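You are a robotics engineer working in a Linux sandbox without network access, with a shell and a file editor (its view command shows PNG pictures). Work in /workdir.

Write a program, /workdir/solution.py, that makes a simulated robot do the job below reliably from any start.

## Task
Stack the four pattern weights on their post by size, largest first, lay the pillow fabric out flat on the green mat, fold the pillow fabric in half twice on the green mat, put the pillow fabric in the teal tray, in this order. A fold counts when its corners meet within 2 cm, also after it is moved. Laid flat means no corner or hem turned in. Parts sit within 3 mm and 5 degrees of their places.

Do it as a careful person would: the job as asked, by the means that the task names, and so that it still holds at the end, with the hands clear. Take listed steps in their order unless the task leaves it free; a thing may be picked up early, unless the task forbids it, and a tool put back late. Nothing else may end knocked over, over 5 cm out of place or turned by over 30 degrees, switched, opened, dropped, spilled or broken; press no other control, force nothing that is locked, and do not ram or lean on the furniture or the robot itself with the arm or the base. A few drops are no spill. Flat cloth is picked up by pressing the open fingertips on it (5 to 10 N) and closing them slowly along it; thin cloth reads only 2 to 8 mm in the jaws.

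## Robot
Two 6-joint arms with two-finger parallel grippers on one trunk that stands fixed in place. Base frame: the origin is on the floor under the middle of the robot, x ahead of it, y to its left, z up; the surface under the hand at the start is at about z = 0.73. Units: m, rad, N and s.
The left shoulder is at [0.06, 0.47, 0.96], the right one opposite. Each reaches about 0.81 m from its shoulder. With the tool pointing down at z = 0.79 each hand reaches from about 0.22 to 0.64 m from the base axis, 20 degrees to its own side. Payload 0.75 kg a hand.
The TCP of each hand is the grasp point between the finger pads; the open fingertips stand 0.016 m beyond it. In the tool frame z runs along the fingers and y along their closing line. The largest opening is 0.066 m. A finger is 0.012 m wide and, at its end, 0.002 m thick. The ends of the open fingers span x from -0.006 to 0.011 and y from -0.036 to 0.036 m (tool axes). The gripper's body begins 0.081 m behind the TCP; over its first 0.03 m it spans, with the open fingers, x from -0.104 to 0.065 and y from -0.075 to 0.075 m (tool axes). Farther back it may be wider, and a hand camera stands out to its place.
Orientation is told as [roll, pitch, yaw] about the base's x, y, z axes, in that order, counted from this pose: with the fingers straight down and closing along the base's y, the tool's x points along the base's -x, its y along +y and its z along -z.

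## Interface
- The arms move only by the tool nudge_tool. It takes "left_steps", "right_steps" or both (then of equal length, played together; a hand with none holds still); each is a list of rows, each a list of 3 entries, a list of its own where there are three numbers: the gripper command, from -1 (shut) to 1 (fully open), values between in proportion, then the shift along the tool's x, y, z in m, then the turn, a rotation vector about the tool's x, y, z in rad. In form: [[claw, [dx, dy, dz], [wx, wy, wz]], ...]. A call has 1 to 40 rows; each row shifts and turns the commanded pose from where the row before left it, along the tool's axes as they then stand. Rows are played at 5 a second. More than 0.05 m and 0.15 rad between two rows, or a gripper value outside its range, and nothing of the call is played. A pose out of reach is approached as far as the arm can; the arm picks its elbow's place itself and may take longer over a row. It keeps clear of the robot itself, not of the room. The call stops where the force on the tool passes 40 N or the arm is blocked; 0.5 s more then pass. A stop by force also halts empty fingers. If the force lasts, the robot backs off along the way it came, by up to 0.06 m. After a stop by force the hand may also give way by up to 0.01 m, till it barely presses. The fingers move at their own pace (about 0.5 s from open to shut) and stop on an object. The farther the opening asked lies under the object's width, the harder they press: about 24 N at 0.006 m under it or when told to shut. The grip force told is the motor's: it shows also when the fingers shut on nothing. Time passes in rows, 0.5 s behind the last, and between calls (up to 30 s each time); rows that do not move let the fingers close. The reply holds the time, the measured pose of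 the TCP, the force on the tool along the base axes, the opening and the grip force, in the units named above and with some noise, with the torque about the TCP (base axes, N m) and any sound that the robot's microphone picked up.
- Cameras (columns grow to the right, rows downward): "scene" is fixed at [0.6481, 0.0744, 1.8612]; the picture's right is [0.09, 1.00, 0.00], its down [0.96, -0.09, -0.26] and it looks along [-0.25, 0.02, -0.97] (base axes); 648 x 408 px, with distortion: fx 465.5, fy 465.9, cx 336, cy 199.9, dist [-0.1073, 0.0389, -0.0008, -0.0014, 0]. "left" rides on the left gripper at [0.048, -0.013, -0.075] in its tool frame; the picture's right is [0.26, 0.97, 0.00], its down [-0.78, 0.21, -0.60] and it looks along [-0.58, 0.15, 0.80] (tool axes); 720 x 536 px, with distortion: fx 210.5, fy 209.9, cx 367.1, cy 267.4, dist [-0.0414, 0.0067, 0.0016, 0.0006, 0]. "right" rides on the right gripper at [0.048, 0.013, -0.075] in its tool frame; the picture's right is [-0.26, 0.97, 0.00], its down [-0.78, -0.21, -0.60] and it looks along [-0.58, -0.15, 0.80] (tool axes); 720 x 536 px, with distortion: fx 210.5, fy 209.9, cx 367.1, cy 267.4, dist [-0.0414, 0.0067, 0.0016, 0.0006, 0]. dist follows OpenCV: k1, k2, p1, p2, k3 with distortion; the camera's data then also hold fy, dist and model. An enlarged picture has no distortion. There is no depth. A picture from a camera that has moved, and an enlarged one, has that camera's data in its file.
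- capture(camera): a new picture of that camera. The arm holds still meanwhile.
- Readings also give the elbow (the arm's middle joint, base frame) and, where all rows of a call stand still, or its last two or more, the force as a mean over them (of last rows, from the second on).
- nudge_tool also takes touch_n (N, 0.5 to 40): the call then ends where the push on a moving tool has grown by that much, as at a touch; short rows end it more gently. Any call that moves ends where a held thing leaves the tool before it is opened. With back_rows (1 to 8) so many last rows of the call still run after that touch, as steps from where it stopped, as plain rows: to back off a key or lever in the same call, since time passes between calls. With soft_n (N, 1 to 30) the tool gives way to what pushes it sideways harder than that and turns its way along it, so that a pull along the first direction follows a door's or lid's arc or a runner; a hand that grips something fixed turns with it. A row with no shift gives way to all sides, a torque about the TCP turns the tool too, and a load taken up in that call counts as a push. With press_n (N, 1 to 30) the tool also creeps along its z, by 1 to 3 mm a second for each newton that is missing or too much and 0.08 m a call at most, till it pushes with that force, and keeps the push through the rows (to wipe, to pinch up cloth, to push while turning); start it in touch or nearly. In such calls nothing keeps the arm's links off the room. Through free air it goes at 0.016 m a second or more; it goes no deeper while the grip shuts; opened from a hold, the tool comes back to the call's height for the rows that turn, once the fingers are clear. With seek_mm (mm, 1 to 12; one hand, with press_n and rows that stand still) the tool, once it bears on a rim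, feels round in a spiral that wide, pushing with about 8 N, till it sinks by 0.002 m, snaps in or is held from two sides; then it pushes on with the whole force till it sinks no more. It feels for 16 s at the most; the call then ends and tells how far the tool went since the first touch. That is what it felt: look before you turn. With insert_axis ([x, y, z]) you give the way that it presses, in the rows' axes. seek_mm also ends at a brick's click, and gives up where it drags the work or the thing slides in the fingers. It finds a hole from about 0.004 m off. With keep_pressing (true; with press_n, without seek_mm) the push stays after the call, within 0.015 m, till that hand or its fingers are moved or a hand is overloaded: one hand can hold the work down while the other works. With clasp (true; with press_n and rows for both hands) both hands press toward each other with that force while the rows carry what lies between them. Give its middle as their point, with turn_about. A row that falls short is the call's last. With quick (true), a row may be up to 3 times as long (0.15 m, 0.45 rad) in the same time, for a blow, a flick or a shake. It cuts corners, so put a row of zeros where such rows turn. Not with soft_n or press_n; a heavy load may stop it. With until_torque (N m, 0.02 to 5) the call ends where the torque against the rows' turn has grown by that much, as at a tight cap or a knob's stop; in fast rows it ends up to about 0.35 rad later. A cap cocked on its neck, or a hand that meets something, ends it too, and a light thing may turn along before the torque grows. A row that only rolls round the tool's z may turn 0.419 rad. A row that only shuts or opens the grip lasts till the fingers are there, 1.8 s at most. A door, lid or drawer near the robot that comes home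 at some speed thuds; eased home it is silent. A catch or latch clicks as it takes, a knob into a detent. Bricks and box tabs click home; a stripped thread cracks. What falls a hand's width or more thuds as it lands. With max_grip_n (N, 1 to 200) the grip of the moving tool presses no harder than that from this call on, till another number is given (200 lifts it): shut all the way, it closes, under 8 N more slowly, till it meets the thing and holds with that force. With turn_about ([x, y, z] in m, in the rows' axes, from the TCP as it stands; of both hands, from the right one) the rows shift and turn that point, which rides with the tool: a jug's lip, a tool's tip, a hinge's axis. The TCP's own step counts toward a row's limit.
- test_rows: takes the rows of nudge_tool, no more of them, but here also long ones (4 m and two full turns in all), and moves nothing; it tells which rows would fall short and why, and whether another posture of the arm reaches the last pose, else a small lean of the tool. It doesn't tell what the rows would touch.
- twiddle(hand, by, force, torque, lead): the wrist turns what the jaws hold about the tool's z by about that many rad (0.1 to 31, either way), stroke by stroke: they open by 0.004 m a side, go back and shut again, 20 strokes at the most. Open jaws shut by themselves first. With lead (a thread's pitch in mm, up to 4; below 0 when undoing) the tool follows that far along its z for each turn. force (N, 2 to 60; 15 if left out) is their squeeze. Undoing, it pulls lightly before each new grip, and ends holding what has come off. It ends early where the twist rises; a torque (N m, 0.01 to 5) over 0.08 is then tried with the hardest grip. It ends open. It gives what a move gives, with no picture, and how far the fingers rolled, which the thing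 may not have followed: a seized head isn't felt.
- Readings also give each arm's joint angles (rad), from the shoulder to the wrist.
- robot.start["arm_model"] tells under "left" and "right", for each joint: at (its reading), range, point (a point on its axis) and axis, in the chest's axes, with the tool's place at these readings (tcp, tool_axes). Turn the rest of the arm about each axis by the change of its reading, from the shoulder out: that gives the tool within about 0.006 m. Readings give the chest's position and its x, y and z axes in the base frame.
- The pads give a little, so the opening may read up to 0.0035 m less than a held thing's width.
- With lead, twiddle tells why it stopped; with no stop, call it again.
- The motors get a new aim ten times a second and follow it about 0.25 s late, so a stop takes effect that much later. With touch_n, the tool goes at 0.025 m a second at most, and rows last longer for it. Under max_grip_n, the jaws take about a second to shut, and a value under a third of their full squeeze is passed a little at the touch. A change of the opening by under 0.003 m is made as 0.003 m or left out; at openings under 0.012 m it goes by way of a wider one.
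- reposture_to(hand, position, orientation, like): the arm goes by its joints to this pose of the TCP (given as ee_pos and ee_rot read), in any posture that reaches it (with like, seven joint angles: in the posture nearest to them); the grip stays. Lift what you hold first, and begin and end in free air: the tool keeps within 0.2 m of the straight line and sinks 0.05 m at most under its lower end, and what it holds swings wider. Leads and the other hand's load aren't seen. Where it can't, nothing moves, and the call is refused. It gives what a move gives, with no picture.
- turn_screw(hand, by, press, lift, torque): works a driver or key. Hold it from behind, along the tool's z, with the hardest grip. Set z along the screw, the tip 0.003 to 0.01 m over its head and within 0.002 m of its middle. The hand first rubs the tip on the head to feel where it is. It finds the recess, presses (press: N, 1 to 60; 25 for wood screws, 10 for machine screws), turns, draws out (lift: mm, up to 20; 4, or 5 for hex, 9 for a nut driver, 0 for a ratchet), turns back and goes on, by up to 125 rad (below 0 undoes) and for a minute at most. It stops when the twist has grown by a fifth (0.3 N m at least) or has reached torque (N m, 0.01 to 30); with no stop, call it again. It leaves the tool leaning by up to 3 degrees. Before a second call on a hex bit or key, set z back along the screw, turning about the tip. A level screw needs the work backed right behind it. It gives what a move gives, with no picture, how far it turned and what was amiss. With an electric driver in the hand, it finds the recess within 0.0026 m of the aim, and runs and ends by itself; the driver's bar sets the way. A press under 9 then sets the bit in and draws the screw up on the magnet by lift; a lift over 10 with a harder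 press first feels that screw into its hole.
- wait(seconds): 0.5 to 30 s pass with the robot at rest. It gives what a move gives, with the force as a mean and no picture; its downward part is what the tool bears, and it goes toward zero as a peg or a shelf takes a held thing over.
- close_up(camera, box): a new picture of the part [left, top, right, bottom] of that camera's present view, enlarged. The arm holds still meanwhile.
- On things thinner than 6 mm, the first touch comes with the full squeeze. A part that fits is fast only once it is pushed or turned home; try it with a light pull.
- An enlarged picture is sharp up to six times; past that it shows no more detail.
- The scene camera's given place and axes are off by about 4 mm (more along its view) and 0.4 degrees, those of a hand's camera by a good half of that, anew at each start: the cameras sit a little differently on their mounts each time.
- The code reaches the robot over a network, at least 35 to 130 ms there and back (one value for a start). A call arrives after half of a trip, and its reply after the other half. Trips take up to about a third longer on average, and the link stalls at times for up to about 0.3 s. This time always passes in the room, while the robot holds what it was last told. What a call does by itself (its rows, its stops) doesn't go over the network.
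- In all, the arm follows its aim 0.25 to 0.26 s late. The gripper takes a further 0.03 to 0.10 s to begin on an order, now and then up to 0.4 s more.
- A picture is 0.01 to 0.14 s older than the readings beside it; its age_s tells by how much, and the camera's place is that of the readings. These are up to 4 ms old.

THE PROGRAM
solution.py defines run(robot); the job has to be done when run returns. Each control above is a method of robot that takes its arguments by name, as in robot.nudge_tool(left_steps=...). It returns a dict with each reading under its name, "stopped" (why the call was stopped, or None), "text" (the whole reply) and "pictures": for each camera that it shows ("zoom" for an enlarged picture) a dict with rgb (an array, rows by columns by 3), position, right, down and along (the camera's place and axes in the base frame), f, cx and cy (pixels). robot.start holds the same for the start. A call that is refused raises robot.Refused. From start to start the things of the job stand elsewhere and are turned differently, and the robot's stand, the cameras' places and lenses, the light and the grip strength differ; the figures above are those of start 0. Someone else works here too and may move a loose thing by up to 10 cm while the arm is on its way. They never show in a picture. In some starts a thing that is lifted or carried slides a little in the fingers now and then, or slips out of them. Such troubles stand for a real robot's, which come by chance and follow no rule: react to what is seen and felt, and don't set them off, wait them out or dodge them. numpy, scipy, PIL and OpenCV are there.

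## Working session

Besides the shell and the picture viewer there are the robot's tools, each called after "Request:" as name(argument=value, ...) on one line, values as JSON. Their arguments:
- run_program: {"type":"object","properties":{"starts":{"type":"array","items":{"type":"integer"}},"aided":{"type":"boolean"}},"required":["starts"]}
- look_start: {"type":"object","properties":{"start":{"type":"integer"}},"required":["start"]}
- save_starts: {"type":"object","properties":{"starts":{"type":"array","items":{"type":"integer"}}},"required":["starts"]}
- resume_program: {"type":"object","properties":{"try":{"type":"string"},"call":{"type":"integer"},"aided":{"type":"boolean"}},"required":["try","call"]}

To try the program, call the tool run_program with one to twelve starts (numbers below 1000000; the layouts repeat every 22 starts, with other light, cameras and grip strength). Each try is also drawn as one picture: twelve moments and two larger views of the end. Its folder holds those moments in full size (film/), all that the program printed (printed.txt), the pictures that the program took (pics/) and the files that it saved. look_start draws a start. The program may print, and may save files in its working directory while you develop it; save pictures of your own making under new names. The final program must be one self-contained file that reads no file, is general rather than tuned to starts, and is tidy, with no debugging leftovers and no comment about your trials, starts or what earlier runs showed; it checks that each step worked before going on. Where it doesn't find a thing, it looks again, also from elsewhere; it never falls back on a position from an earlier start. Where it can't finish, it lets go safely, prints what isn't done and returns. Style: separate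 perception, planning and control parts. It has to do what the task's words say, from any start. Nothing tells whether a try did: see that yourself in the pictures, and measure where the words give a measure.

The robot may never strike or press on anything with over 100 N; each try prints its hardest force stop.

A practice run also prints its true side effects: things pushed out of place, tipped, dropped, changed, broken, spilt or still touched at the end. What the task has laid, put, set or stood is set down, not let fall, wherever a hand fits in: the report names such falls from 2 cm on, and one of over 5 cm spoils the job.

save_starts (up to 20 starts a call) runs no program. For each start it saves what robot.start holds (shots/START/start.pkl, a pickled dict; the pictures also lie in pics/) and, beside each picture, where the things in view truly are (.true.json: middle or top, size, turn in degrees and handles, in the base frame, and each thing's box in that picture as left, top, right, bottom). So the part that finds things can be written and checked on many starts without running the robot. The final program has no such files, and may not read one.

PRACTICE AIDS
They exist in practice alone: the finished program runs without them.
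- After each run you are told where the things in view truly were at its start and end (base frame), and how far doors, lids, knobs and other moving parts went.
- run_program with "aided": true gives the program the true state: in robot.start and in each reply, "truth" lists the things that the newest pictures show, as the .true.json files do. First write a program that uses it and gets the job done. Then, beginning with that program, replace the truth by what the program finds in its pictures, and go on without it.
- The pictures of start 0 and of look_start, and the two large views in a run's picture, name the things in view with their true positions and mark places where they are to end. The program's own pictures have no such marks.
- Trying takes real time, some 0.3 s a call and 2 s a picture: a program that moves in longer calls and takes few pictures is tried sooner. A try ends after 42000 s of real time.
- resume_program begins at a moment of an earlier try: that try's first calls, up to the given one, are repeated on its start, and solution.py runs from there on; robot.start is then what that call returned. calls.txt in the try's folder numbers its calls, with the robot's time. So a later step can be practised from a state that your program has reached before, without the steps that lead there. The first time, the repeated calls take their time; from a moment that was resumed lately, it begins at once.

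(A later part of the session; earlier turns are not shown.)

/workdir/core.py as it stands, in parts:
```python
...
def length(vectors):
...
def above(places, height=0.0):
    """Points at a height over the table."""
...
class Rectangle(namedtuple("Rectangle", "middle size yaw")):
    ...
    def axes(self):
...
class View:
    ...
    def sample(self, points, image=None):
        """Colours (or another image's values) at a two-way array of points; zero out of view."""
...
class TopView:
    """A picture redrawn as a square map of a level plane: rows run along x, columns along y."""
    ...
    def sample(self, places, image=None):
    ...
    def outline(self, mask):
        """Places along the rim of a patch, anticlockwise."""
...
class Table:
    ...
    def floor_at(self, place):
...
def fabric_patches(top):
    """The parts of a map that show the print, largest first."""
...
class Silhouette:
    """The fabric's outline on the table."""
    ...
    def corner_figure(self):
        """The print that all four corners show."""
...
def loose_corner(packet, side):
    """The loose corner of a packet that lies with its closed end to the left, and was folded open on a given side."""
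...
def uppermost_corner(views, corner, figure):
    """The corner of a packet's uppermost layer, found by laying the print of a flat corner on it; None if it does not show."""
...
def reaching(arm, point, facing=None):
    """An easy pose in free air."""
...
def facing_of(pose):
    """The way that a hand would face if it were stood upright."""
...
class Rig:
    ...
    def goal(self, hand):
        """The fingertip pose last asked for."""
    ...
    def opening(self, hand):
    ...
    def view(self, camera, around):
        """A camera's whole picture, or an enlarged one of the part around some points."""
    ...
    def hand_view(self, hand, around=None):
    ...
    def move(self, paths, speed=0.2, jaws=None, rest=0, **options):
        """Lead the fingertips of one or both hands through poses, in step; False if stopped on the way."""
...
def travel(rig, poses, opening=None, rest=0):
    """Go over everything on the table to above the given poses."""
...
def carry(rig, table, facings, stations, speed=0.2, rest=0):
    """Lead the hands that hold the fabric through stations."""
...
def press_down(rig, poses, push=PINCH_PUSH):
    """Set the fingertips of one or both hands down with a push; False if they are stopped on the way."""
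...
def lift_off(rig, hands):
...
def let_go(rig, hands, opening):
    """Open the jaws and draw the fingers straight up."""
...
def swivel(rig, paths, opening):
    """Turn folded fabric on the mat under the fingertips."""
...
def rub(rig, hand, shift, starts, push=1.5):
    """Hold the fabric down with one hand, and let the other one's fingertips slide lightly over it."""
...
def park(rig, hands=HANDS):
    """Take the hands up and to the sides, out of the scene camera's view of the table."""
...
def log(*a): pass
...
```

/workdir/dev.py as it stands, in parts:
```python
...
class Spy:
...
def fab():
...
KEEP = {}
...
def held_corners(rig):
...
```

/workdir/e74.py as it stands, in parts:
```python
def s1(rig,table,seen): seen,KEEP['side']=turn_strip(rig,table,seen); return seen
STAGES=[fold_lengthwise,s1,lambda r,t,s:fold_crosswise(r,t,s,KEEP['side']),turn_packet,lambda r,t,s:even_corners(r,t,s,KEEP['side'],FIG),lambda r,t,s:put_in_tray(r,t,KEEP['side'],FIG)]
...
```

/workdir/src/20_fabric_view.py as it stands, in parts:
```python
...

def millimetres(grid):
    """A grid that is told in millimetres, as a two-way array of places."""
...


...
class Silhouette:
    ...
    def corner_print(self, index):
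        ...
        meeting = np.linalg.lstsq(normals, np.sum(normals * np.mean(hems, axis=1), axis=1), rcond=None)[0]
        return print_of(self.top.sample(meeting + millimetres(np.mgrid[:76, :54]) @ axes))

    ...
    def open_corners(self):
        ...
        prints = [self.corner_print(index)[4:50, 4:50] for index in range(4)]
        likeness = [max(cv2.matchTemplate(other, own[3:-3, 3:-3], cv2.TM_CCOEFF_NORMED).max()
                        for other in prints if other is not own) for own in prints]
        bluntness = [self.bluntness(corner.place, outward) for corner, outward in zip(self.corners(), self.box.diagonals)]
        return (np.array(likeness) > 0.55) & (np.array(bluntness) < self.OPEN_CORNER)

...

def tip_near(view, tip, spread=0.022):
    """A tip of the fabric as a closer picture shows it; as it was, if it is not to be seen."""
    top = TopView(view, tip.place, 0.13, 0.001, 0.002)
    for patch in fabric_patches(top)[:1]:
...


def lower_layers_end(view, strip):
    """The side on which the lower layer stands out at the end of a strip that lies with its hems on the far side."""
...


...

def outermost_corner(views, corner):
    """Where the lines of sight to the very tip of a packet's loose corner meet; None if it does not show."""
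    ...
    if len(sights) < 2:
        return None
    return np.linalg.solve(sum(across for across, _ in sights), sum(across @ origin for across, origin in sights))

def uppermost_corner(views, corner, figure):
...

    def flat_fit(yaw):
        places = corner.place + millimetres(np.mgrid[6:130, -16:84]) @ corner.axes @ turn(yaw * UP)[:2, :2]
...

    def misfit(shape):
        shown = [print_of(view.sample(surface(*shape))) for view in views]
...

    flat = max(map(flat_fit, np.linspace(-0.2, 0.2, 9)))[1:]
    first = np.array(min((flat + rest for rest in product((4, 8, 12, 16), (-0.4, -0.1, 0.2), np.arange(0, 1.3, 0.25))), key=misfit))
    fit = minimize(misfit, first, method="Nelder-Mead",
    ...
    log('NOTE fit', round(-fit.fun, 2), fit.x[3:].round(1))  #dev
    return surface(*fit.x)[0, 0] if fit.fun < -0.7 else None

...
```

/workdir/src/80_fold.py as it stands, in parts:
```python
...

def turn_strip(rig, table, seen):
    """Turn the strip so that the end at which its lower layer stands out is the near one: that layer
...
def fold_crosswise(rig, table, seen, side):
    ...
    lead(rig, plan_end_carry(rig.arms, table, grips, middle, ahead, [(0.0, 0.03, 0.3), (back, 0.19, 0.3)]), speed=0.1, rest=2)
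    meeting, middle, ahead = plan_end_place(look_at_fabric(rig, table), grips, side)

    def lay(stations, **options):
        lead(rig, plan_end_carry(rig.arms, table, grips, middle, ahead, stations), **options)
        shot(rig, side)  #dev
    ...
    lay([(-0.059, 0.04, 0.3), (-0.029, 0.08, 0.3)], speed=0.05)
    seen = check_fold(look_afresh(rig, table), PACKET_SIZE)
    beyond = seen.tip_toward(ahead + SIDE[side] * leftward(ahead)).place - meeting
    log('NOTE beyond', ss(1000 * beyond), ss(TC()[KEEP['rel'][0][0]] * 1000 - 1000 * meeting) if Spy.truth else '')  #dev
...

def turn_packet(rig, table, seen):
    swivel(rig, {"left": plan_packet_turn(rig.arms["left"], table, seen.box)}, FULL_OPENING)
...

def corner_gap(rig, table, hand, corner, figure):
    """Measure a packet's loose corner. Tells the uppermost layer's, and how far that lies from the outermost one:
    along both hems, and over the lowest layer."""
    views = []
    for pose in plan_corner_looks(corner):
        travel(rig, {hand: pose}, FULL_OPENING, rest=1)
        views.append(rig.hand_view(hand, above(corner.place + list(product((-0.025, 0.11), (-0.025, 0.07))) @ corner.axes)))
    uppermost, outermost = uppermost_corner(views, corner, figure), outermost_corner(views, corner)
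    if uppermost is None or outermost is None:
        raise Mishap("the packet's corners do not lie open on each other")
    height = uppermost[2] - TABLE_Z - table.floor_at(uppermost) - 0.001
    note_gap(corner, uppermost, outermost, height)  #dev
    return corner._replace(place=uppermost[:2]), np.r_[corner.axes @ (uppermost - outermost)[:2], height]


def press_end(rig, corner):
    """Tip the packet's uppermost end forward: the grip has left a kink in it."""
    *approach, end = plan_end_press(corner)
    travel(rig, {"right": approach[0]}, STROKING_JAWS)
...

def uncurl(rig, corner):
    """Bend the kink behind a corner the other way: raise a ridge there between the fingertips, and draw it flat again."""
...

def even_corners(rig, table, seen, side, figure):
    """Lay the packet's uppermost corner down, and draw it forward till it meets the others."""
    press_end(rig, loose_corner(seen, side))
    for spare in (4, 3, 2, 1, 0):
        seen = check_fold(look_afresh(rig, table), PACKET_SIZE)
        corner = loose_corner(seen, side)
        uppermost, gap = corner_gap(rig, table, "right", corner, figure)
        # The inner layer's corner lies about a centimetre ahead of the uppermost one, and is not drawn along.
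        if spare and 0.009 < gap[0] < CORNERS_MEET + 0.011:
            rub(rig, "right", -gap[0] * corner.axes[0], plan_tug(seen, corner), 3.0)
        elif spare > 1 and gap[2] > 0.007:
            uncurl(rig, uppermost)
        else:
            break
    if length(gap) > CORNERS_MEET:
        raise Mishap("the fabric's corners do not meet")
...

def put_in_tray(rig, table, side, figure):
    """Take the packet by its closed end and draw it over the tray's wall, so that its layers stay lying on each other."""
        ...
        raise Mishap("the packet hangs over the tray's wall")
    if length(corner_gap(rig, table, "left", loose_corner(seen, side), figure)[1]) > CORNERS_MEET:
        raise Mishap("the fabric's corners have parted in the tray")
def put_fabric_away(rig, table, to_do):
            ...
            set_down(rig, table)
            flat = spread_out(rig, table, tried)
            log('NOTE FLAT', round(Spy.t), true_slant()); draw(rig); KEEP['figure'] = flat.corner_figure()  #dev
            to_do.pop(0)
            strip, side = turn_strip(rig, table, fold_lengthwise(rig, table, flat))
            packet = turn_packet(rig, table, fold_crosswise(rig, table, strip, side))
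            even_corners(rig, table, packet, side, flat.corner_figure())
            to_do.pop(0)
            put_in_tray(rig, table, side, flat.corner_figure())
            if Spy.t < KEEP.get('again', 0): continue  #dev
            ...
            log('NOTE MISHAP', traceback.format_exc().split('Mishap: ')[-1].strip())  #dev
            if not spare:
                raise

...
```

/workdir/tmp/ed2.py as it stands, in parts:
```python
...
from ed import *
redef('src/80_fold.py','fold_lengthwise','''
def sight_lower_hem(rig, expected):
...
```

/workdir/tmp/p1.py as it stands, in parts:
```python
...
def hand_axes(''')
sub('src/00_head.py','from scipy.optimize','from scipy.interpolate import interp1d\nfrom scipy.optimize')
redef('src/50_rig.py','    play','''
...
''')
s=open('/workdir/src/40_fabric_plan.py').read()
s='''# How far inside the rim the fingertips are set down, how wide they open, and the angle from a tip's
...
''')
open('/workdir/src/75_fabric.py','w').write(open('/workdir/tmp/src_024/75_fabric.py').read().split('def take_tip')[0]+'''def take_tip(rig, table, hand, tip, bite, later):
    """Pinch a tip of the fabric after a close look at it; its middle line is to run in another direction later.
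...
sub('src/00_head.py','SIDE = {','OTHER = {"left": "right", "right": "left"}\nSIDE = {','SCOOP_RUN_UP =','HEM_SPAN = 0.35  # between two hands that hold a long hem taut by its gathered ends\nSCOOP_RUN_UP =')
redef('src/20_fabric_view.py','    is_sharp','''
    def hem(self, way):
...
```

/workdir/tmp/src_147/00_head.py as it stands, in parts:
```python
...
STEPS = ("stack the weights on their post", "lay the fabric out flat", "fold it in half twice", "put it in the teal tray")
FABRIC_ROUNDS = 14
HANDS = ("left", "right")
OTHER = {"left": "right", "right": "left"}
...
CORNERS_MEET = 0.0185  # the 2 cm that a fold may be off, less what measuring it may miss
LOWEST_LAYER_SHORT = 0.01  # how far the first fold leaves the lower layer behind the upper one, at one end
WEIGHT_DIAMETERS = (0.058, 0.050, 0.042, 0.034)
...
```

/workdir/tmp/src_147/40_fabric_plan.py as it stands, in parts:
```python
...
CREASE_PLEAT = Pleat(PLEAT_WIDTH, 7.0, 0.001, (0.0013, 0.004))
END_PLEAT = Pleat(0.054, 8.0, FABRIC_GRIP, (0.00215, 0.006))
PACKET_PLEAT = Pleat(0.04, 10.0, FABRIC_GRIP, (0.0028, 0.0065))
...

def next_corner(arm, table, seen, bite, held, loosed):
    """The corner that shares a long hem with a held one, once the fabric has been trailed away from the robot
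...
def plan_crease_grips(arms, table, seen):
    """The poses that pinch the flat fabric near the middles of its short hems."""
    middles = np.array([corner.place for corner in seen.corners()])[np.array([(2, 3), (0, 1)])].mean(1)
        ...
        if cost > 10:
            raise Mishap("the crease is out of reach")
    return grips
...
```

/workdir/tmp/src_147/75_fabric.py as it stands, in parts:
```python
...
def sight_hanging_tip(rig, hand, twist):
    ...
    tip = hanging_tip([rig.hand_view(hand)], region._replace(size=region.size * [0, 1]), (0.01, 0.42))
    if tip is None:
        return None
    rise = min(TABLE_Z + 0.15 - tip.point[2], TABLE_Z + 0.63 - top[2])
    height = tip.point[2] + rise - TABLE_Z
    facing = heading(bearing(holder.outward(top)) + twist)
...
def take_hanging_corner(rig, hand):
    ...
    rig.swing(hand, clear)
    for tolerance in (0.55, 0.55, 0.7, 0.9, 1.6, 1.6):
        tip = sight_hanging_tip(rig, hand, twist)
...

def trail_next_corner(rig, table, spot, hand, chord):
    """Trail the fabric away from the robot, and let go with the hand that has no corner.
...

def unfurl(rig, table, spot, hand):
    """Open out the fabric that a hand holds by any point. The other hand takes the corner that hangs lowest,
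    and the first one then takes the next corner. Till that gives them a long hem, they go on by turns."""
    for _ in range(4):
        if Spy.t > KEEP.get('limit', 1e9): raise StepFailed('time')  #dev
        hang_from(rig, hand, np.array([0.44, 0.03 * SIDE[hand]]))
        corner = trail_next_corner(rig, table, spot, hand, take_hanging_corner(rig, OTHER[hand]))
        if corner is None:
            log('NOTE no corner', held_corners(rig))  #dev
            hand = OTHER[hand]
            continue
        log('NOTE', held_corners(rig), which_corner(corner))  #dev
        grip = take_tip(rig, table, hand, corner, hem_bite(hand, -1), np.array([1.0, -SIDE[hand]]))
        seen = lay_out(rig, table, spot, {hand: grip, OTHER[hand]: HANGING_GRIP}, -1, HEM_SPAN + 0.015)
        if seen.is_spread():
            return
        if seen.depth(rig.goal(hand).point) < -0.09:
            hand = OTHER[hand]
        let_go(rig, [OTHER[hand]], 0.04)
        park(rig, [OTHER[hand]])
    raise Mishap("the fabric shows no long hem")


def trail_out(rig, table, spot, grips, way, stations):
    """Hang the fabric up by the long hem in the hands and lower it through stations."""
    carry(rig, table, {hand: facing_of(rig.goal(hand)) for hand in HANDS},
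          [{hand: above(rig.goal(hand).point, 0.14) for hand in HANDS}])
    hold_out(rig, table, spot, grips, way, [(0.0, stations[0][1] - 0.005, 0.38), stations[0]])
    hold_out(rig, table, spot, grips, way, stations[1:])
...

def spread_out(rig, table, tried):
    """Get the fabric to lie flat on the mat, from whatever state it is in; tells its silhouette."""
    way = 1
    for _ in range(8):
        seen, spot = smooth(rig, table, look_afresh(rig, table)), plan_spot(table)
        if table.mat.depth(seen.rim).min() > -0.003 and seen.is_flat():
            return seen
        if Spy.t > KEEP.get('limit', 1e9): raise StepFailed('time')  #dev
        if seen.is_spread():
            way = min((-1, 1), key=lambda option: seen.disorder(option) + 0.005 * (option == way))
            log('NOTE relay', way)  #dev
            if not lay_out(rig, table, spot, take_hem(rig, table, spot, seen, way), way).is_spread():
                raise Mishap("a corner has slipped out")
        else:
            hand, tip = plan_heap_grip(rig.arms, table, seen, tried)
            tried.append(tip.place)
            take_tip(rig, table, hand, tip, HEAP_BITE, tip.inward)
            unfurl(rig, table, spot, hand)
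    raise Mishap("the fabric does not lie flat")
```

```bash
cd /workdir; for r in 140 141; do grep -E "NOTE" runs/${r}_start22/log.txt | sed -E 's/^\[([0-9]+) [0-9]+s [0-9]+r\] NOTE //' | tr '\n' '|' | cut -c480-1300; echo; done; cat > tmp/gapset.py <<'E'
import sys,re; sys.path.insert(0,'/workdir')
from ld import *
def sil(v,mid,R=.32,h=.003):
    top=TopView(v,mid,R,.001,h); return Silhouette(top,fabric_patches(top)[0])
def cases(*pats):
    for r in sum((runs(p+'_*') for p in pats),[]):
        L=open(f'runs/{r}/log.txt').read().splitlines(); num=lambda l:int(l[1:].split()[0])
        G=[num(l) for l in L if 'NOTE gap' in l]
        if not G: continue
        V={v.n:v for v in views(r)}; off=state(r)['keep']['off']; C=lambda v:(np.array(v.truth['pillow fabric']['own_corners'])+off)
        fl=[num(l) for l in L if 'NOTE FLAT' in l]
        if fl: flat=V[fl[0]]
        else: flat={v.n:v for v in views('133_start22')}[[int(l[1:].split()[0]) for l in open('runs/133_start22/log.txt') if 'NOTE FLAT' in l][0]]
        flat=sil(flat,np.array(flat.truth['pillow fabric']['own_corners']).mean(0)[:2])
        for n in G:
            hv=[V[k] for k in sorted(V) if k<=n and V[k].hand][-2:]; sv=[V[k] for k in sorted(V) if k<=n and not V[k].hand][-1]
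            floor=0.004*(hv[0].hand=='left')
            S=sil(sv,np.array(sv.truth['pillow fabric']['centre'][:2]),.2,floor+.003)
            yield r,n,flat,S,hv,C(hv[1]),floor
if __name__=='__main__':
    ss=lambda v:'['+','.join(f'{x:3.0f}' for x in v)+']'
    for r,n,flat,S,hv,C,floor in cases(*sys.argv[1:]):
        corner=loose_corner(S,'right'); fig=flat.corner_figure()
        U=uppermost_corner(hv,corner,fig); loc=lambda q:1000*corner.axes@(q[:2]-C[2,:2])
        out=[]
        for v in hv:
            top=TopView(v,corner.place,0.06,0.0005,floor+0.003); rim=top.outline(fabric_patches(top)[0]); rim=rim[length(rim-corner.place)<0.03]
            T=np.array([rim[np.argmin(rim@(np.array(w)@corner.axes))] for w in ((1,.35),(1,1),(.35,1))]); out.append(T)
        est=[round(1000*length((lambda P:P[:,None]-P[None])(np.vstack([above(T,floor+.001),U]))).max()) for T in out] if U is not None else None
        print(r[:3],r[-2:],n,'true',round(1000*length(C[:,None]-C[None]).max()),est,'c0',ss(loc(C[0])),'c3',ss(loc(C[3])),'U',U is not None and ss(loc(U)),'T',*[ss(loc(t)) for t in out[0]])
E
python3 tmp/gapset.py 143 145 148 149
```

```text
4 [[-13,3,21],[-11,-4,1],[0,0,2],[6,-3,6]] [292,0]|down 23 [[-13,2,21],[-11,-4,1],[0,0,1],[5,-3,6]] [292,1]|39 23 [[-13,3,21],[-11,-4,1],[0,0,1],[5,-3,6]] [292,-11]|25 23 [[-13,3,21],[-11,-4,1],[0,0,1],[5,-3,6]] [292,-24]|13 23 [[-13,2,21],[-11,-4,1],[0,0,1],[5,-4,6]] [291,-36]|up 24 [[-13,3,21],[-12,-4,1],[0,0,1],[5,-4,6]] [293,-42]|end 24 [[-13,3,21],[-12,-4,1],[0,0,1],[5,-4,6]] [293,-42]|

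[[1,-2,19],[-9,-7,1],[0,0,1],[4,1,6]] [286,21]|down 22 [[0,-3,21],[-10,-6,1],[0,0,1],[4,1,7]] [289,23]|42 24 [[1,-5,23],[-9,-7,1],[0,0,2],[4,1,7]] [289,19]|28 33 [[15,-8,22],[-10,-6,0],[0,0,1],[4,1,6]] [289,18]|17 35 [[19,-8,21],[-10,-6,0],[0,0,1],[4,1,4]] [289,18]|up 24 [[5,-1,20],[-10,-5,1],[0,0,1],[2,2,6]] [289,21]|end 24 [[6,-1,20],[-9,-7,1],[0,0,1],[3,2,6]] [288,22]|

143 22 213 true 17 [9, 9] c0 [  0,  0] c3 [ -6,  2] U [ -1,  1] T [ -6,  2] [ -5,  2] [  0, -2]
143 22 235 true 20 [17, 18] c0 [ 12, -5] c3 [  2,  1] U [ 11, -4] T [  2,  2] [  2,  2] [ 12, -7]
145 22 205 true 17 [16, 16] c0 [  1, -0] c3 [ -6,  2] U [  1,  1] T [ -6,  3] [ -5,  2] [  1, -1]
145 22 219 true 18 [6, 6] c0 [ -1,  2] c3 [ -7,  1] U [ -3,  1] T [ -7,  2] [ -6,  2] [ -5,  1]
145 22 254 true 35 [33, 32] c0 [ 33, -8] c3 [ 28, -7] U [ 31, -9] T [  1,  2] [  2,  2] [  3,  1]
148 22 205 true 18 [17, 18] c0 [  3, -0] c3 [ -6,  2] U [  2,  1] T [ -6,  3] [ -5,  2] [  3, -2]
148 22 222 true 19 [4, 5] c0 [ -4, -1] c3 [ -7,  1] U [ -4, -1] T [ -6,  1] [ -4, -1] [ -3, -2]
148 22 244 true 13 [10, 10] c0 [  9, -1] c3 [  7,  0] U [  8,  1] T [ -1,  2] [ -0,  1] [  1,  0]
149 35 298 true 76 [5, 6] c0 [ 72, -5] c3 [ -2,  3] U [ -1,  3] T [ -1,  4] [  0,  1] [  2,  0]
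149 35 321 true 28 [10, 10] c0 [ 22,  0] c3 [  6,  3] U [ 11,  1] T [  1,  1] [  1,  1] [  2,  0]
149 37 352 true 14 [9, 9] c0 [  2, -1] c3 [ -5, -1] U [  1,  0] T [ -5,  0] [ -5, -0] [ -4, -1]
149 37 366 true 13 [7, 6] c0 [  1, -3] c3 [ -5, -2] U [  1, -2] T [ -5, -1] [ -4, -1] [  1, -4]
149 37 380 true 12 [6, 6] c0 [  1, -2] c3 [ -4, -1] U [ -0, -4] T [ -4, -0] [ -4, -1] [  0, -3]
149 37 402 true 14 [13, 28] c0 [ 10, -8] c3 [  1, -1] U [  9, -9] T [  1, -1] [  1, -1] [ 11, -8]
149 38 346 true 17 [12, 13] c0 [ -4,  5] c3 [-10,  5] U [ -4,  4] T [-10,  6] [-10,  6] [  1,  1]
149 38 360 true 18 [12, 12] c0 [ -1, -1] c3 [-11,  4] U [ -3,  0] T [-11,  5] [-11,  5] [  0, -1]
149 38 383 true 23 [25, 25] c0 [ 11,-13] c3 [ -4,  4] U [ 11,-10] T [ -5,  5] [ 11,-12] [ 12,-13]
149 42 286 true 27 [20, 21] c0 [ -9, 13] c3 [-16, 13] U [ -9, 12] T [-15, 14] [-15, 14] [  1,  2]
149 42 323 true 22 [23, 24] c0 [ 12, -4] c3 [ -6,  9] U [ 12, -4] T [ -6,  9] [ -1,  0] [  1, -0]
149 43 394 true 34 [39, 41] c0 [-14,  9] c3 [ 19,  5] U [ 18,  5] T [-16,  9] [-16,  9] [  9, -3]
149 43 413 true 36 [38, 39] c0 [-13,  6] c3 [ 17,  1] U [ 15,  2] T [-14,  6] [-14,  6] [ -0,  0]
149 43 429 true 32 [32, 34] c0 [-22,  8] c3 [  5,  1] U [  4,  2] T [-24,  8] [-24,  8] [-23,  7]
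149 43 445 true 33 [35, 37] c0 [-22,  8] c3 [  8,  1] U [  5,  1] T [-24,  8] [-24,  8] [-23,  7]
149 43 461 true 33 [34, 36] c0 [-23,  8] c3 [  7,  1] U [  4,  1] T [-25,  8] [-25,  8] [-23,  8]
149 44 421 true 17 [17, 20] c0 [  7, -0] c3 [  0,  9] U [  7,  1] T [ -0,  2] [  1,  1] [  2,  1]
149 44 438 true 14 [10, 11] c0 [  3, -1] c3 [ -1,  7] U [  3,  1] T [ -2,  6] [  1, -0] [  3, -2]
149 44 460 true 18 [16, 17] c0 [ 12, -7] c3 [  6,  4] U [ 11, -5] T [  2,  1] [ 11, -8] [ 12, -9]
```

```bash
cd /workdir; cp -r src tmp/src_149; cat ed.py; cat > tmp/ed1.py <<'E'
import sys; sys.path.insert(0,'/workdir')
from ed import *
V='src/20_fabric_view.py'; PL='src/40_fabric_plan.py'; F='src/75_fabric.py'; D='src/80_fold.py'; H='src/00_head.py'
sub(V,'''def millimetres(grid):''','''def best_match(picture, pattern):
    """How well a pattern fits into a picture at best, and at which row and column."""
    _, score, _, (column, row) = cv2.minMaxLoc(cv2.matchTemplate(picture, pattern, cv2.TM_CCOEFF_NORMED))
    return score, row, column


def millimetres(grid):''',
'np.mgrid[:76, :54]','np.mgrid[:125, :54]',
'''        likeness = [max(cv2.matchTemplate(other, own[3:-3, 3:-3], cv2.TM_CCOEFF_NORMED).max()
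                        for other in prints if other is not own) for own in prints]
''','''        likeness = [max(best_match(other, own[3:-3, 3:-3])[0] for other in prints if other is not own) for own in prints]
''',
'''

def tip_near(view''','''

def tip_near(view''')
redef(V,'lower_layers_end','''def lower_layers_end(strip, figure):
    """The side on which the lower layer stands out at the end of a strip that lies with its hems on the far side;
    None if the upper layer's corners are not at the strip's."""
    right, left = (best_match(strip.corner_print(index)[:74], figure[8:56, 10:44]) for index in strip.HEMS[1])
    log('NOTE ends', np.round([right, left], 2).tolist())  #dev
    return None if min(right[0], left[0]) < 0.7 else "right" if right[1] > left[1] else "left"
''')
redef(V,'outermost_corner','''def outermost_corners(rim, corner):
    """The corners that stand out at a packet's loose corner, from the one farthest along to the one farthest across."""
    rim = rim[length(rim - corner.place) < 0.035]
    return rim[np.argmin(rim @ corner.axes.T @ [[1, 1, 0.35], [0.35, 1, 1]], axis=0)]


def corners_in(view, corner, floor):
    """The outermost corners as a close picture shows them; None if it does not."""
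    top = TopView(view, corner.place, 0.06, 0.0005, floor + 0.003)
    for patch in fabric_patches(top)[:1]:
        return above(outermost_corners(top.outline(patch), corner), floor + 0.001)
    return None


def print_place(view, corner, figure, first, last):
    """Find the rows of a flat corner's figure between two distances from its short hem on a packet. Tells how well
    they fit, how many millimetres along and across the loose corner they put their own, and how they are turned."""
    def fit(yaw):
        places = corner.place + millimetres(np.mgrid[first - 20:last + 34, -16:84]) @ corner.axes @ turn(yaw * UP)[:2, :2]
        score, along, across = best_match(print_of(view.sample(above(places, 0.008))), figure[first:last, 4:])
        return score, along - 20, across - 20, yaw

    return max(map(fit, np.linspace(-0.2, 0.2, 9)))
''')
s=open(V).read(); a=s.index('    def flat_fit(yaw):'); b=s.index('    def misfit(shape):'); open(V,'w').write(s[:a]+s[b:])
sub(V,'''    flat = max(map(flat_fit, np.linspace(-0.2, 0.2, 9)))[1:]
''','''    log('NOTE ruck', np.round(print_place(views[0], corner, figure, 45, 125), 2).tolist())  #dev
    if print_place(views[0], corner, figure, 45, 125)[0] < 0.6:  # it is rucked, and the next layer shows in its place
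        return None
    flat = print_place(views[0], corner, figure, 26, 76)[1:]
''','fit.fun < -0.7','fit.fun < -0.83')
sub(H,"LOWEST_LAYER_SHORT = 0.01  # how far the first fold leaves the lower layer behind the upper one, at one end",
"LOWEST_CORNER = np.array([0.01, 0.004])  # the first fold hides it so far inside the next one, along and across",
"FABRIC_ROUNDS = 14\n","FABRIC_ROUNDS = 24\nPATIENCE = 4800.0  # the time after which no further round is begun\n")
redef(PL,'next_corner','''def next_corner(arms, table, seen, points, keepers):
    """Once the fabric has been trailed away from the robot by two points, of which the keepers' are corners: the hand
    that is to keep its corner, and the corner that shares a long hem with that, or None if it is hidden."""
    def chord(keeper, tip):
        return length(above(tip.place) - points[keeper])

    options = [(keeper, tip) for keeper, tip in product(keepers, seen.tips())
               if tip.angle < 2.1 and tip.place[0] < seen.rim[:, 0].min() + 0.08
               and max(0.29, chord(OTHER[keeper], tip) - 0.02) < chord(keeper, tip) < 0.45
               and plan_bite(arms[OTHER[keeper]], table, tip, hem_bite(OTHER[keeper], -1))[1] < 10]
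    return min(options, key=lambda option: abs(chord(*option) - HEM_SPAN - 0.03), default=(keepers[0], None))


def plan_relay(arms, table, seen, ways):
    """By which hem to lay spread fabric down again, far (1) or near (-1), after some ways have been tried in vain:
    the better one, unless that does not help; None if it had better be unfurled afresh."""
    options = [way for way in (-1, 1) if seen.is_spread() and len(ways) < 5 and all(
        plan_bite(arms[hand], table, corner, hem_bite(hand, way))[1] < 10 for hand, corner in seen.hem(way).items())]
    return min(options, key=lambda way: seen.disorder(way) + 0.02 * ways.count(way), default=None)
''')
sub(PL,'''"""The poses that pinch the flat fabric near the middles of its short hems."""''','''"""The poses that pinch the flat fabric near the middles of its short hems; None if they are out of reach."""''',
'''            raise Mishap("the crease is out of reach")''','''            return None''',
'END_PLEAT = Pleat(0.054, 8.0, FABRIC_GRIP, (0.00215, 0.006))','END_PLEAT = Pleat(0.054, 8.0, FABRIC_GRIP, (0.00215, 0.0052))')
redef(PL,'plan_end_place','''def plan_end_place(lower, points, side, thickness):
    """From the strip's far half and the hands that hold its near end: its loose corner, and the middle of the place
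    where that end belongs. The thicker the pleat is at the creased side, the farther the end will spring."""
    corners = {hand: lower.tip_toward(np.array([1.0, SIDE[hand]])).place for hand in HANDS}
    ahead = unit(sum(corners[hand] - points[hand][:2] for hand in HANDS))
    corner = LooseCorner(corners[side], np.array([-ahead, -SIDE[side] * leftward(ahead)]))
    inward = 5.5 * max(thickness - 0.003, 0.0), END_INSET[True] + 0.5 * length(points["left"] - points["right"])
    return corner, corner.place + inward @ corner.axes
''')
redef(PL,'plan_end_press','''def plan_end_press(arm, corner):
    """The way by which shut fingertips come down from behind on the packet's open end, near its loose corner."""
    points = [above(corner.place + (back, 0.011) @ corner.axes, height)
              for back, height in ((0.05, 0.04), (0.045, 0.02), (0.016, 0.016), (0.016, 0.005))]
    return [Pose(point, reaching(arm, points[-1], corner.axes[1]).axes) for point in points]
''')
redef(F,'trail_next_corner','''def trail_next_corner(rig, table, spot, keepers, chord):
    """Trail the fabric away from the robot, and let go with a hand that can then take a better corner.

    Tells that hand and the corner, or None for a hidden one."""
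    hand, span = OTHER[keepers[0]], np.clip(chord - 0.012, 0.24, 0.44)
    grips = {keepers[0]: HANGING_GRIP, hand: Grip(None, bearing(facing_of(rig.goal(hand))) + SIDE[hand] * np.pi / 2)}
    lane = Rectangle(np.array([0.3, spot.middle[1] / 2]), None, 0.0)
    hold_out(rig, table, lane, grips, 0, [(0.12, span - 0.01, 0.4), (0.0, span, 0.4)])
    hold_out(rig, table, lane, grips, 0, [(0.0, span, 0.37), (0.31, span, 0.09)])
    keeper, corner = next_corner(rig.arms, table, look_at_fabric(rig, table), {hand: rig.goal(hand).point for hand in HANDS}, keepers)
    log('NOTE', round(1000 * chord), held_corners(rig), keeper[0], corner and which_corner(corner))  #dev
    hand = OTHER[keeper]
    carry(rig, table, {hand: facing_of(rig.goal(hand))}, [{hand: above(rig.goal(hand).point, 0.04)}])
    let_go(rig, [hand], 0.04)
    park(rig, [hand])
    return hand, corner


def shed(rig, table, spot, hand):
    """Stand the held hem on end under the hand that has just taken it, so that a flap that lay over it slides off."""
    carry(rig, table, {side: facing_of(rig.goal(side)) for side in HANDS},
          [{side: above(rig.goal(side).point, 0.14) for side in HANDS},
           {side: above(spot.place((-0.02, SIDE[side] * 0.06)), 0.55 if side == hand else 0.23) for side in HANDS}], rest=3)
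    fab()  #dev
''')
redef(F,'unfurl','''def unfurl(rig, table, spot, hand):
    """Open out the fabric that a hand holds by any point. The other hand takes the corner that hangs lowest,
    and one of them then takes the next corner. Till that gives them a long hem, they go on by turns."""
    grips = {}
    for _ in range(4):
        if Spy.t > KEEP.get('limit', 1e9): raise StepFailed('time')  #dev
        hang_from(rig, hand, np.array([0.44, 0.03 * SIDE[hand]]))
        chord, grips[OTHER[hand]] = take_hanging_corner(rig, OTHER[hand]), HANGING_GRIP
        keepers = [OTHER[hand]] + [hand] * (hand in grips and chord > FABRIC_SIZE[1])  # a diagonal has two corners
        hand, corner = trail_next_corner(rig, table, spot, keepers, chord)
        if corner is None:
            hand = OTHER[hand]
            continue
        grips[hand] = take_tip(rig, table, hand, corner, hem_bite(hand, -1), np.array([1.0, -SIDE[hand]]))
        shed(rig, table, spot, hand)
        seen = lay_out(rig, table, spot, grips, -1, HEM_SPAN + 0.015)
        if seen.is_spread():
            return
        if seen.depth(rig.goal(hand).point) < -0.09:
            hand = OTHER[hand]
        let_go(rig, [OTHER[hand]], 0.04)
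        park(rig, [OTHER[hand]])
    raise Mishap("the fabric shows no long hem")
''')
sub(F,'''          [{hand: above(rig.goal(hand).point, 0.14) for hand in HANDS}])
    hold_out(rig, table, spot, grips, way, [(0.0''','''          [{hand: np.maximum(rig.goal(hand).point, above(rig.goal(hand).point, 0.14)) for hand in HANDS}])
    hold_out(rig, table, spot, grips, way, [(0.0''',
'(0.55, 0.55, 0.7, 0.9, 1.6, 1.6)','(0.55, 0.65, 0.9, 1.6, 1.6, 1.6)',
'''        if tip is None:
            break
        askew''','''        if tip is None:
            twist = wrapped(2 * (twist + 0.7)) / 2
            continue
        askew''')
redef(F,'spread_out','''def spread_out(rig, table, tried):
    """Get the fabric to lie flat on the mat, from whatever state it is in; tells its silhouette."""
    ways = []
    for _ in range(8):
        seen, spot = smooth(rig, table, look_afresh(rig, table)), plan_spot(table)
        if table.mat.depth(seen.rim).min() > -0.003 and seen.is_flat() and plan_crease_grips(rig.arms, table, seen):
            return seen
        if Spy.t > KEEP.get('limit', 1e9): raise StepFailed('time')  #dev
        way = plan_relay(rig.arms, table, seen, ways)
        if way:
            log('NOTE relay', way)  #dev
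            ways.append(way)
            if not lay_out(rig, table, spot, take_hem(rig, table, spot, seen, way), way).is_spread():
                raise Mishap("a corner has slipped out")
        else:
            hand, tip = plan_heap_grip(rig.arms, table, seen, tried)
            ways.clear()
            tried.append(tip.place)
            take_tip(rig, table, hand, tip, HEAP_BITE, tip.inward)
            unfurl(rig, table, spot, hand)
    raise Mishap("the fabric does not lie flat")
''')
redef(D,'turn_strip','''def turn_strip(rig, table, seen, figure):
    """Turn the strip so that the end at which its lower layer stands out is the near one: that layer
    will go round the outside of the next fold. Tells the silhouette, and on which side it then is open."""
    side = lower_layers_end(seen, figure)
    if side is None:
        raise Mishap("the fabric's corners do not meet")
    swivel(rig, plan_strip_turn(rig.arms, table, seen.box, side), STROKING_JAWS)
    two(side)  #dev
    return check_fold(look_afresh(rig, table), STRIP_SIZE), side


def press_end(rig, hand, corner):
    """Tip the packet's uppermost end forward: the grip has left a kink in it."""
    *approach, end = plan_end_press(rig.arms[hand], corner)
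    travel(rig, {hand: approach[0]}, STROKING_JAWS)
    rig.move({hand: approach}, speed=0.08)
    press_down(rig, {hand: end}, 10.0)
    lift_off(rig, [hand])
''')
s=open(D).read(); a=s.index('def press_end(rig, corner)'); b=s.index('def uncurl('); open(D,'w').write(s[:a]+s[b:])
sub(D,'''    meeting, middle, ahead = plan_end_place(look_at_fabric(rig, table), grips, side)
''','''    corner, middle = plan_end_place(look_at_fabric(rig, table), {hand: rig.goal(hand).point for hand in HANDS}, side,
                                    rig.opening(OTHER[side]))
''','grips, middle, ahead, stations), **options)','grips, middle, -corner.axes[0], stations), **options)')
s=open(D).read(); a=s.index('    seen = check_fold(look_afresh(rig, table), PACKET_SIZE)\n    beyond'); b=s.index('def turn_packet(')
open(D,'w').write(s[:a]+'''    park(rig, [OTHER[side]])
    press_end(rig, side, corner)
    seen = check_fold(look_afresh(rig, table), PACKET_SIZE)
    insets = (outermost_corners(seen.rim, corner) - corner.place) @ corner.axes.T
    log('NOTE beyond', ss(1000 * insets), ss(1000 * (TC() - corner.place) @ corner.axes.T) if Spy.truth else '')  #dev
    if length(insets - LOWEST_CORNER).max() > CORNERS_MEET:
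        raise Mishap("the strip's end has fallen beyond the other one")
    return seen


'''+s[b:])
redef(D,'corner_gap','''def corner_gap(rig, table, hand, corner, figure):
    """Measure a packet's loose corner. Tells the uppermost layer's, how far that lies behind the one that is farthest
    along and how high it is, and the widest gap between the corners."""
    views, floor = [], table.floor_at(corner.place + 0.05 * corner.axes.sum(0))
    for pose in plan_corner_looks(corner):
        travel(rig, {hand: pose}, FULL_OPENING, rest=1)
        views.append(rig.hand_view(hand, above(corner.place + list(product((-0.025, 0.15), (-0.025, 0.07))) @ corner.axes)))
    uppermost, outermost = uppermost_corner(views, corner, figure), corners_in(views[0], corner, floor)
    if uppermost is None or outermost is None:
        raise Mishap("the packet's corners do not lie open on each other")
    corners, (*behind, height) = np.vstack([uppermost, outermost]), uppermost - outermost[0]
    note_gap(corner, corners)  #dev
    return corner._replace(place=uppermost[:2]), behind @ corner.axes[0], height, length(corners[:, None] - corners).max()
''')
redef(D,'even_corners','''def even_corners(rig, table, seen, side, figure):
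    """Lay the packet's uppermost corner down, and draw it forward till it meets the others."""
    for spare in (3, 2, 1, 0):
        corner = loose_corner(seen, side)
        uppermost, behind, height, gap = corner_gap(rig, table, "right", corner, figure)
        if spare > 1 and height > 0.009 and behind < 0.012:
            uncurl(rig, uppermost)
        elif spare and behind > (0.004 if spare > 1 else 0.007):
            rub(rig, "right", -(behind + 0.012) * corner.axes[0], plan_tug(seen, corner), 3.0)
        else:
            break
        seen = check_fold(look_afresh(rig, table), PACKET_SIZE)
    if gap > CORNERS_MEET:
        raise Mishap("the fabric's corners do not meet")
''')
sub(D,'if length(corner_gap(rig, table, "left", loose_corner(seen, side), figure)[1]) > CORNERS_MEET','if corner_gap(rig, table, "left", loose_corner(seen, side), figure)[-1] > CORNERS_MEET',
'''            strip, side = turn_strip(rig, table, fold_lengthwise(rig, table, flat))
            packet = turn_packet(rig, table, fold_crosswise(rig, table, strip, side))
            even_corners(rig, table, packet, side, flat.corner_figure())
''','''            figure = flat.corner_figure()
            strip, side = turn_strip(rig, table, fold_lengthwise(rig, table, flat), figure)
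            packet = turn_packet(rig, table, fold_crosswise(rig, table, strip, side))
            even_corners(rig, table, packet, side, figure)
''','put_in_tray(rig, table, side, flat.corner_figure())','put_in_tray(rig, table, side, figure)',
'            if not spare:\n','            if not spare or rig.reading["t"] > PATIENCE:\n')
redef('dev.py','note_gap','''def note_gap(corner,Q):
    loc=lambda q:1000*np.r_[corner.axes@(q[:2]-Q[1,:2]),q[2]-TABLE_Z]; wide=lambda C:round(1000*length(C[:,None]-C[None]).max())
    if Spy.truth: C=TC3()/1000+KEEP['off']; log('NOTE gap',wide(Q),ss(loc(Q[0])),'true',wide(C),ss([loc(c) for c in C]))
    else: log('NOTE gap',wide(Q),ss([loc(c) for c in Q]))
''')
E
python3 tmp/ed1.py && ./mk.py && cat > tmp/t.py <<'E'
import sys; sys.path.insert(0,'/workdir/tmp')
from gapset import *
for r,n,flat,S,hv,C,floor in cases('148','149'):
    corner=loose_corner(S,'right'); fig=flat.corner_figure(); sv=[v for v in views(r) if v.n<=n and not v.hand][-1]
    print(r,n,np.round(print_place(sv,corner,fig,45,125),2),ss(1000*corner.axes@(C[0,:2]-corner.place)) if (ss:=lambda v:v.round()) else 0)
import base64
open('tmp/fig.b64','w').write(base64.b64encode(np.float16(fig).tobytes()).decode())
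E
python3 tmp/t.py; python3 - <<'E'
b=open('/workdir/tmp/fig.b64').read()
open('/workdir/fig.py','w').write(f"FIG=np.float32(np.frombuffer(base64.b64decode(b'{b}'),np.float16).reshape(125,54))\n")
E
sed -i 's/turn_strip(rig,table,seen)/turn_strip(rig,table,seen,FIG)/' e74.py
```

```text
def sub(path,*pairs):
    path='/workdir/'+path; s=open(path).read()
    for a,b in zip(pairs[::2],pairs[1::2]):
        assert s.count(a)==1,(path,s.count(a),a); s=s.replace(a,b)
    open(path,'w').write(s)
def redef(path,name,new=''):
    """replace a top-level def/class (or a method, when name starts with 4 spaces)"""
    import re
    path='/workdir/'+path; s=open(path).read(); ind=name[:len(name)-len(name.lstrip())]; name=name.strip()
    m=re.search(rf'^{ind}(def|class) {name}\b.*?(?=^ {{0,{len(ind)}}}\S|\Z)',s,re.S|re.M); assert m,name
    new=new.strip('\n'); tail=m.group(0)[len(m.group(0).rstrip('\n')):]
    open(path,'w').write(s[:m.start()]+(new+tail if new else '')+s[m.end():])
148_start22 205 [ 0.89  5.   -3.    0.05] [ 8. -3.]
148_start22 222 [ 0.87  1.   -2.    0.05] [ 1. -1.]
148_start22 244 [ 0.87  2.   -2.    0.05] [ 1. -2.]
149_start35 298 [ 0.45 -2.   -3.   -0.1 ] [73. -9.]
149_start35 321 [0.9  4.   1.   0.05] [12. -1.]
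149_start37 352 [0.87 6.   1.   0.05] [ 6. -1.]
149_start37 366 [0.86 4.   0.   0.05] [ 4. -2.]
149_start37 380 [0.83 0.   0.   0.05] [ 5. -2.]
149_start37 402 [  0.84   9.   -11.     0.1 ] [ 8. -7.]
149_start38 346 [ 0.87  5.   -4.    0.05] [ 4. -2.]
149_start38 360 [ 0.84  4.   -5.    0.05] [ 9. -7.]
149_start38 383 [ 0.86  2.   -3.    0.1 ] [-0. -2.]
149_start42 286 [0.9  4.   0.   0.05] [5. 0.]
149_start42 323 [ 0.91 12.   -1.    0.05] [13. -2.]
149_start43 394 [ 0.87 23.    2.   -0.1 ] [ 0. -1.]
149_start43 413 [ 0.88 16.    1.   -0.1 ] [-1. -2.]
149_start43 429 [ 0.85 22.   -5.   -0.05] [-0. -1.]
149_start43 445 [ 0.81 20.   -5.   -0.05] [-1. -1.]
149_start43 461 [ 0.81 20.   -6.   -0.05] [ 0. -2.]
149_start44 421 [ 0.83  3.   -2.    0.05] [ 5. -2.]
149_start44 438 [0.81 2.   2.   0.  ] [ 2. -2.]
149_start44 460 [ 0.82 -2.    2.    0.05] [-3.  1.]
```

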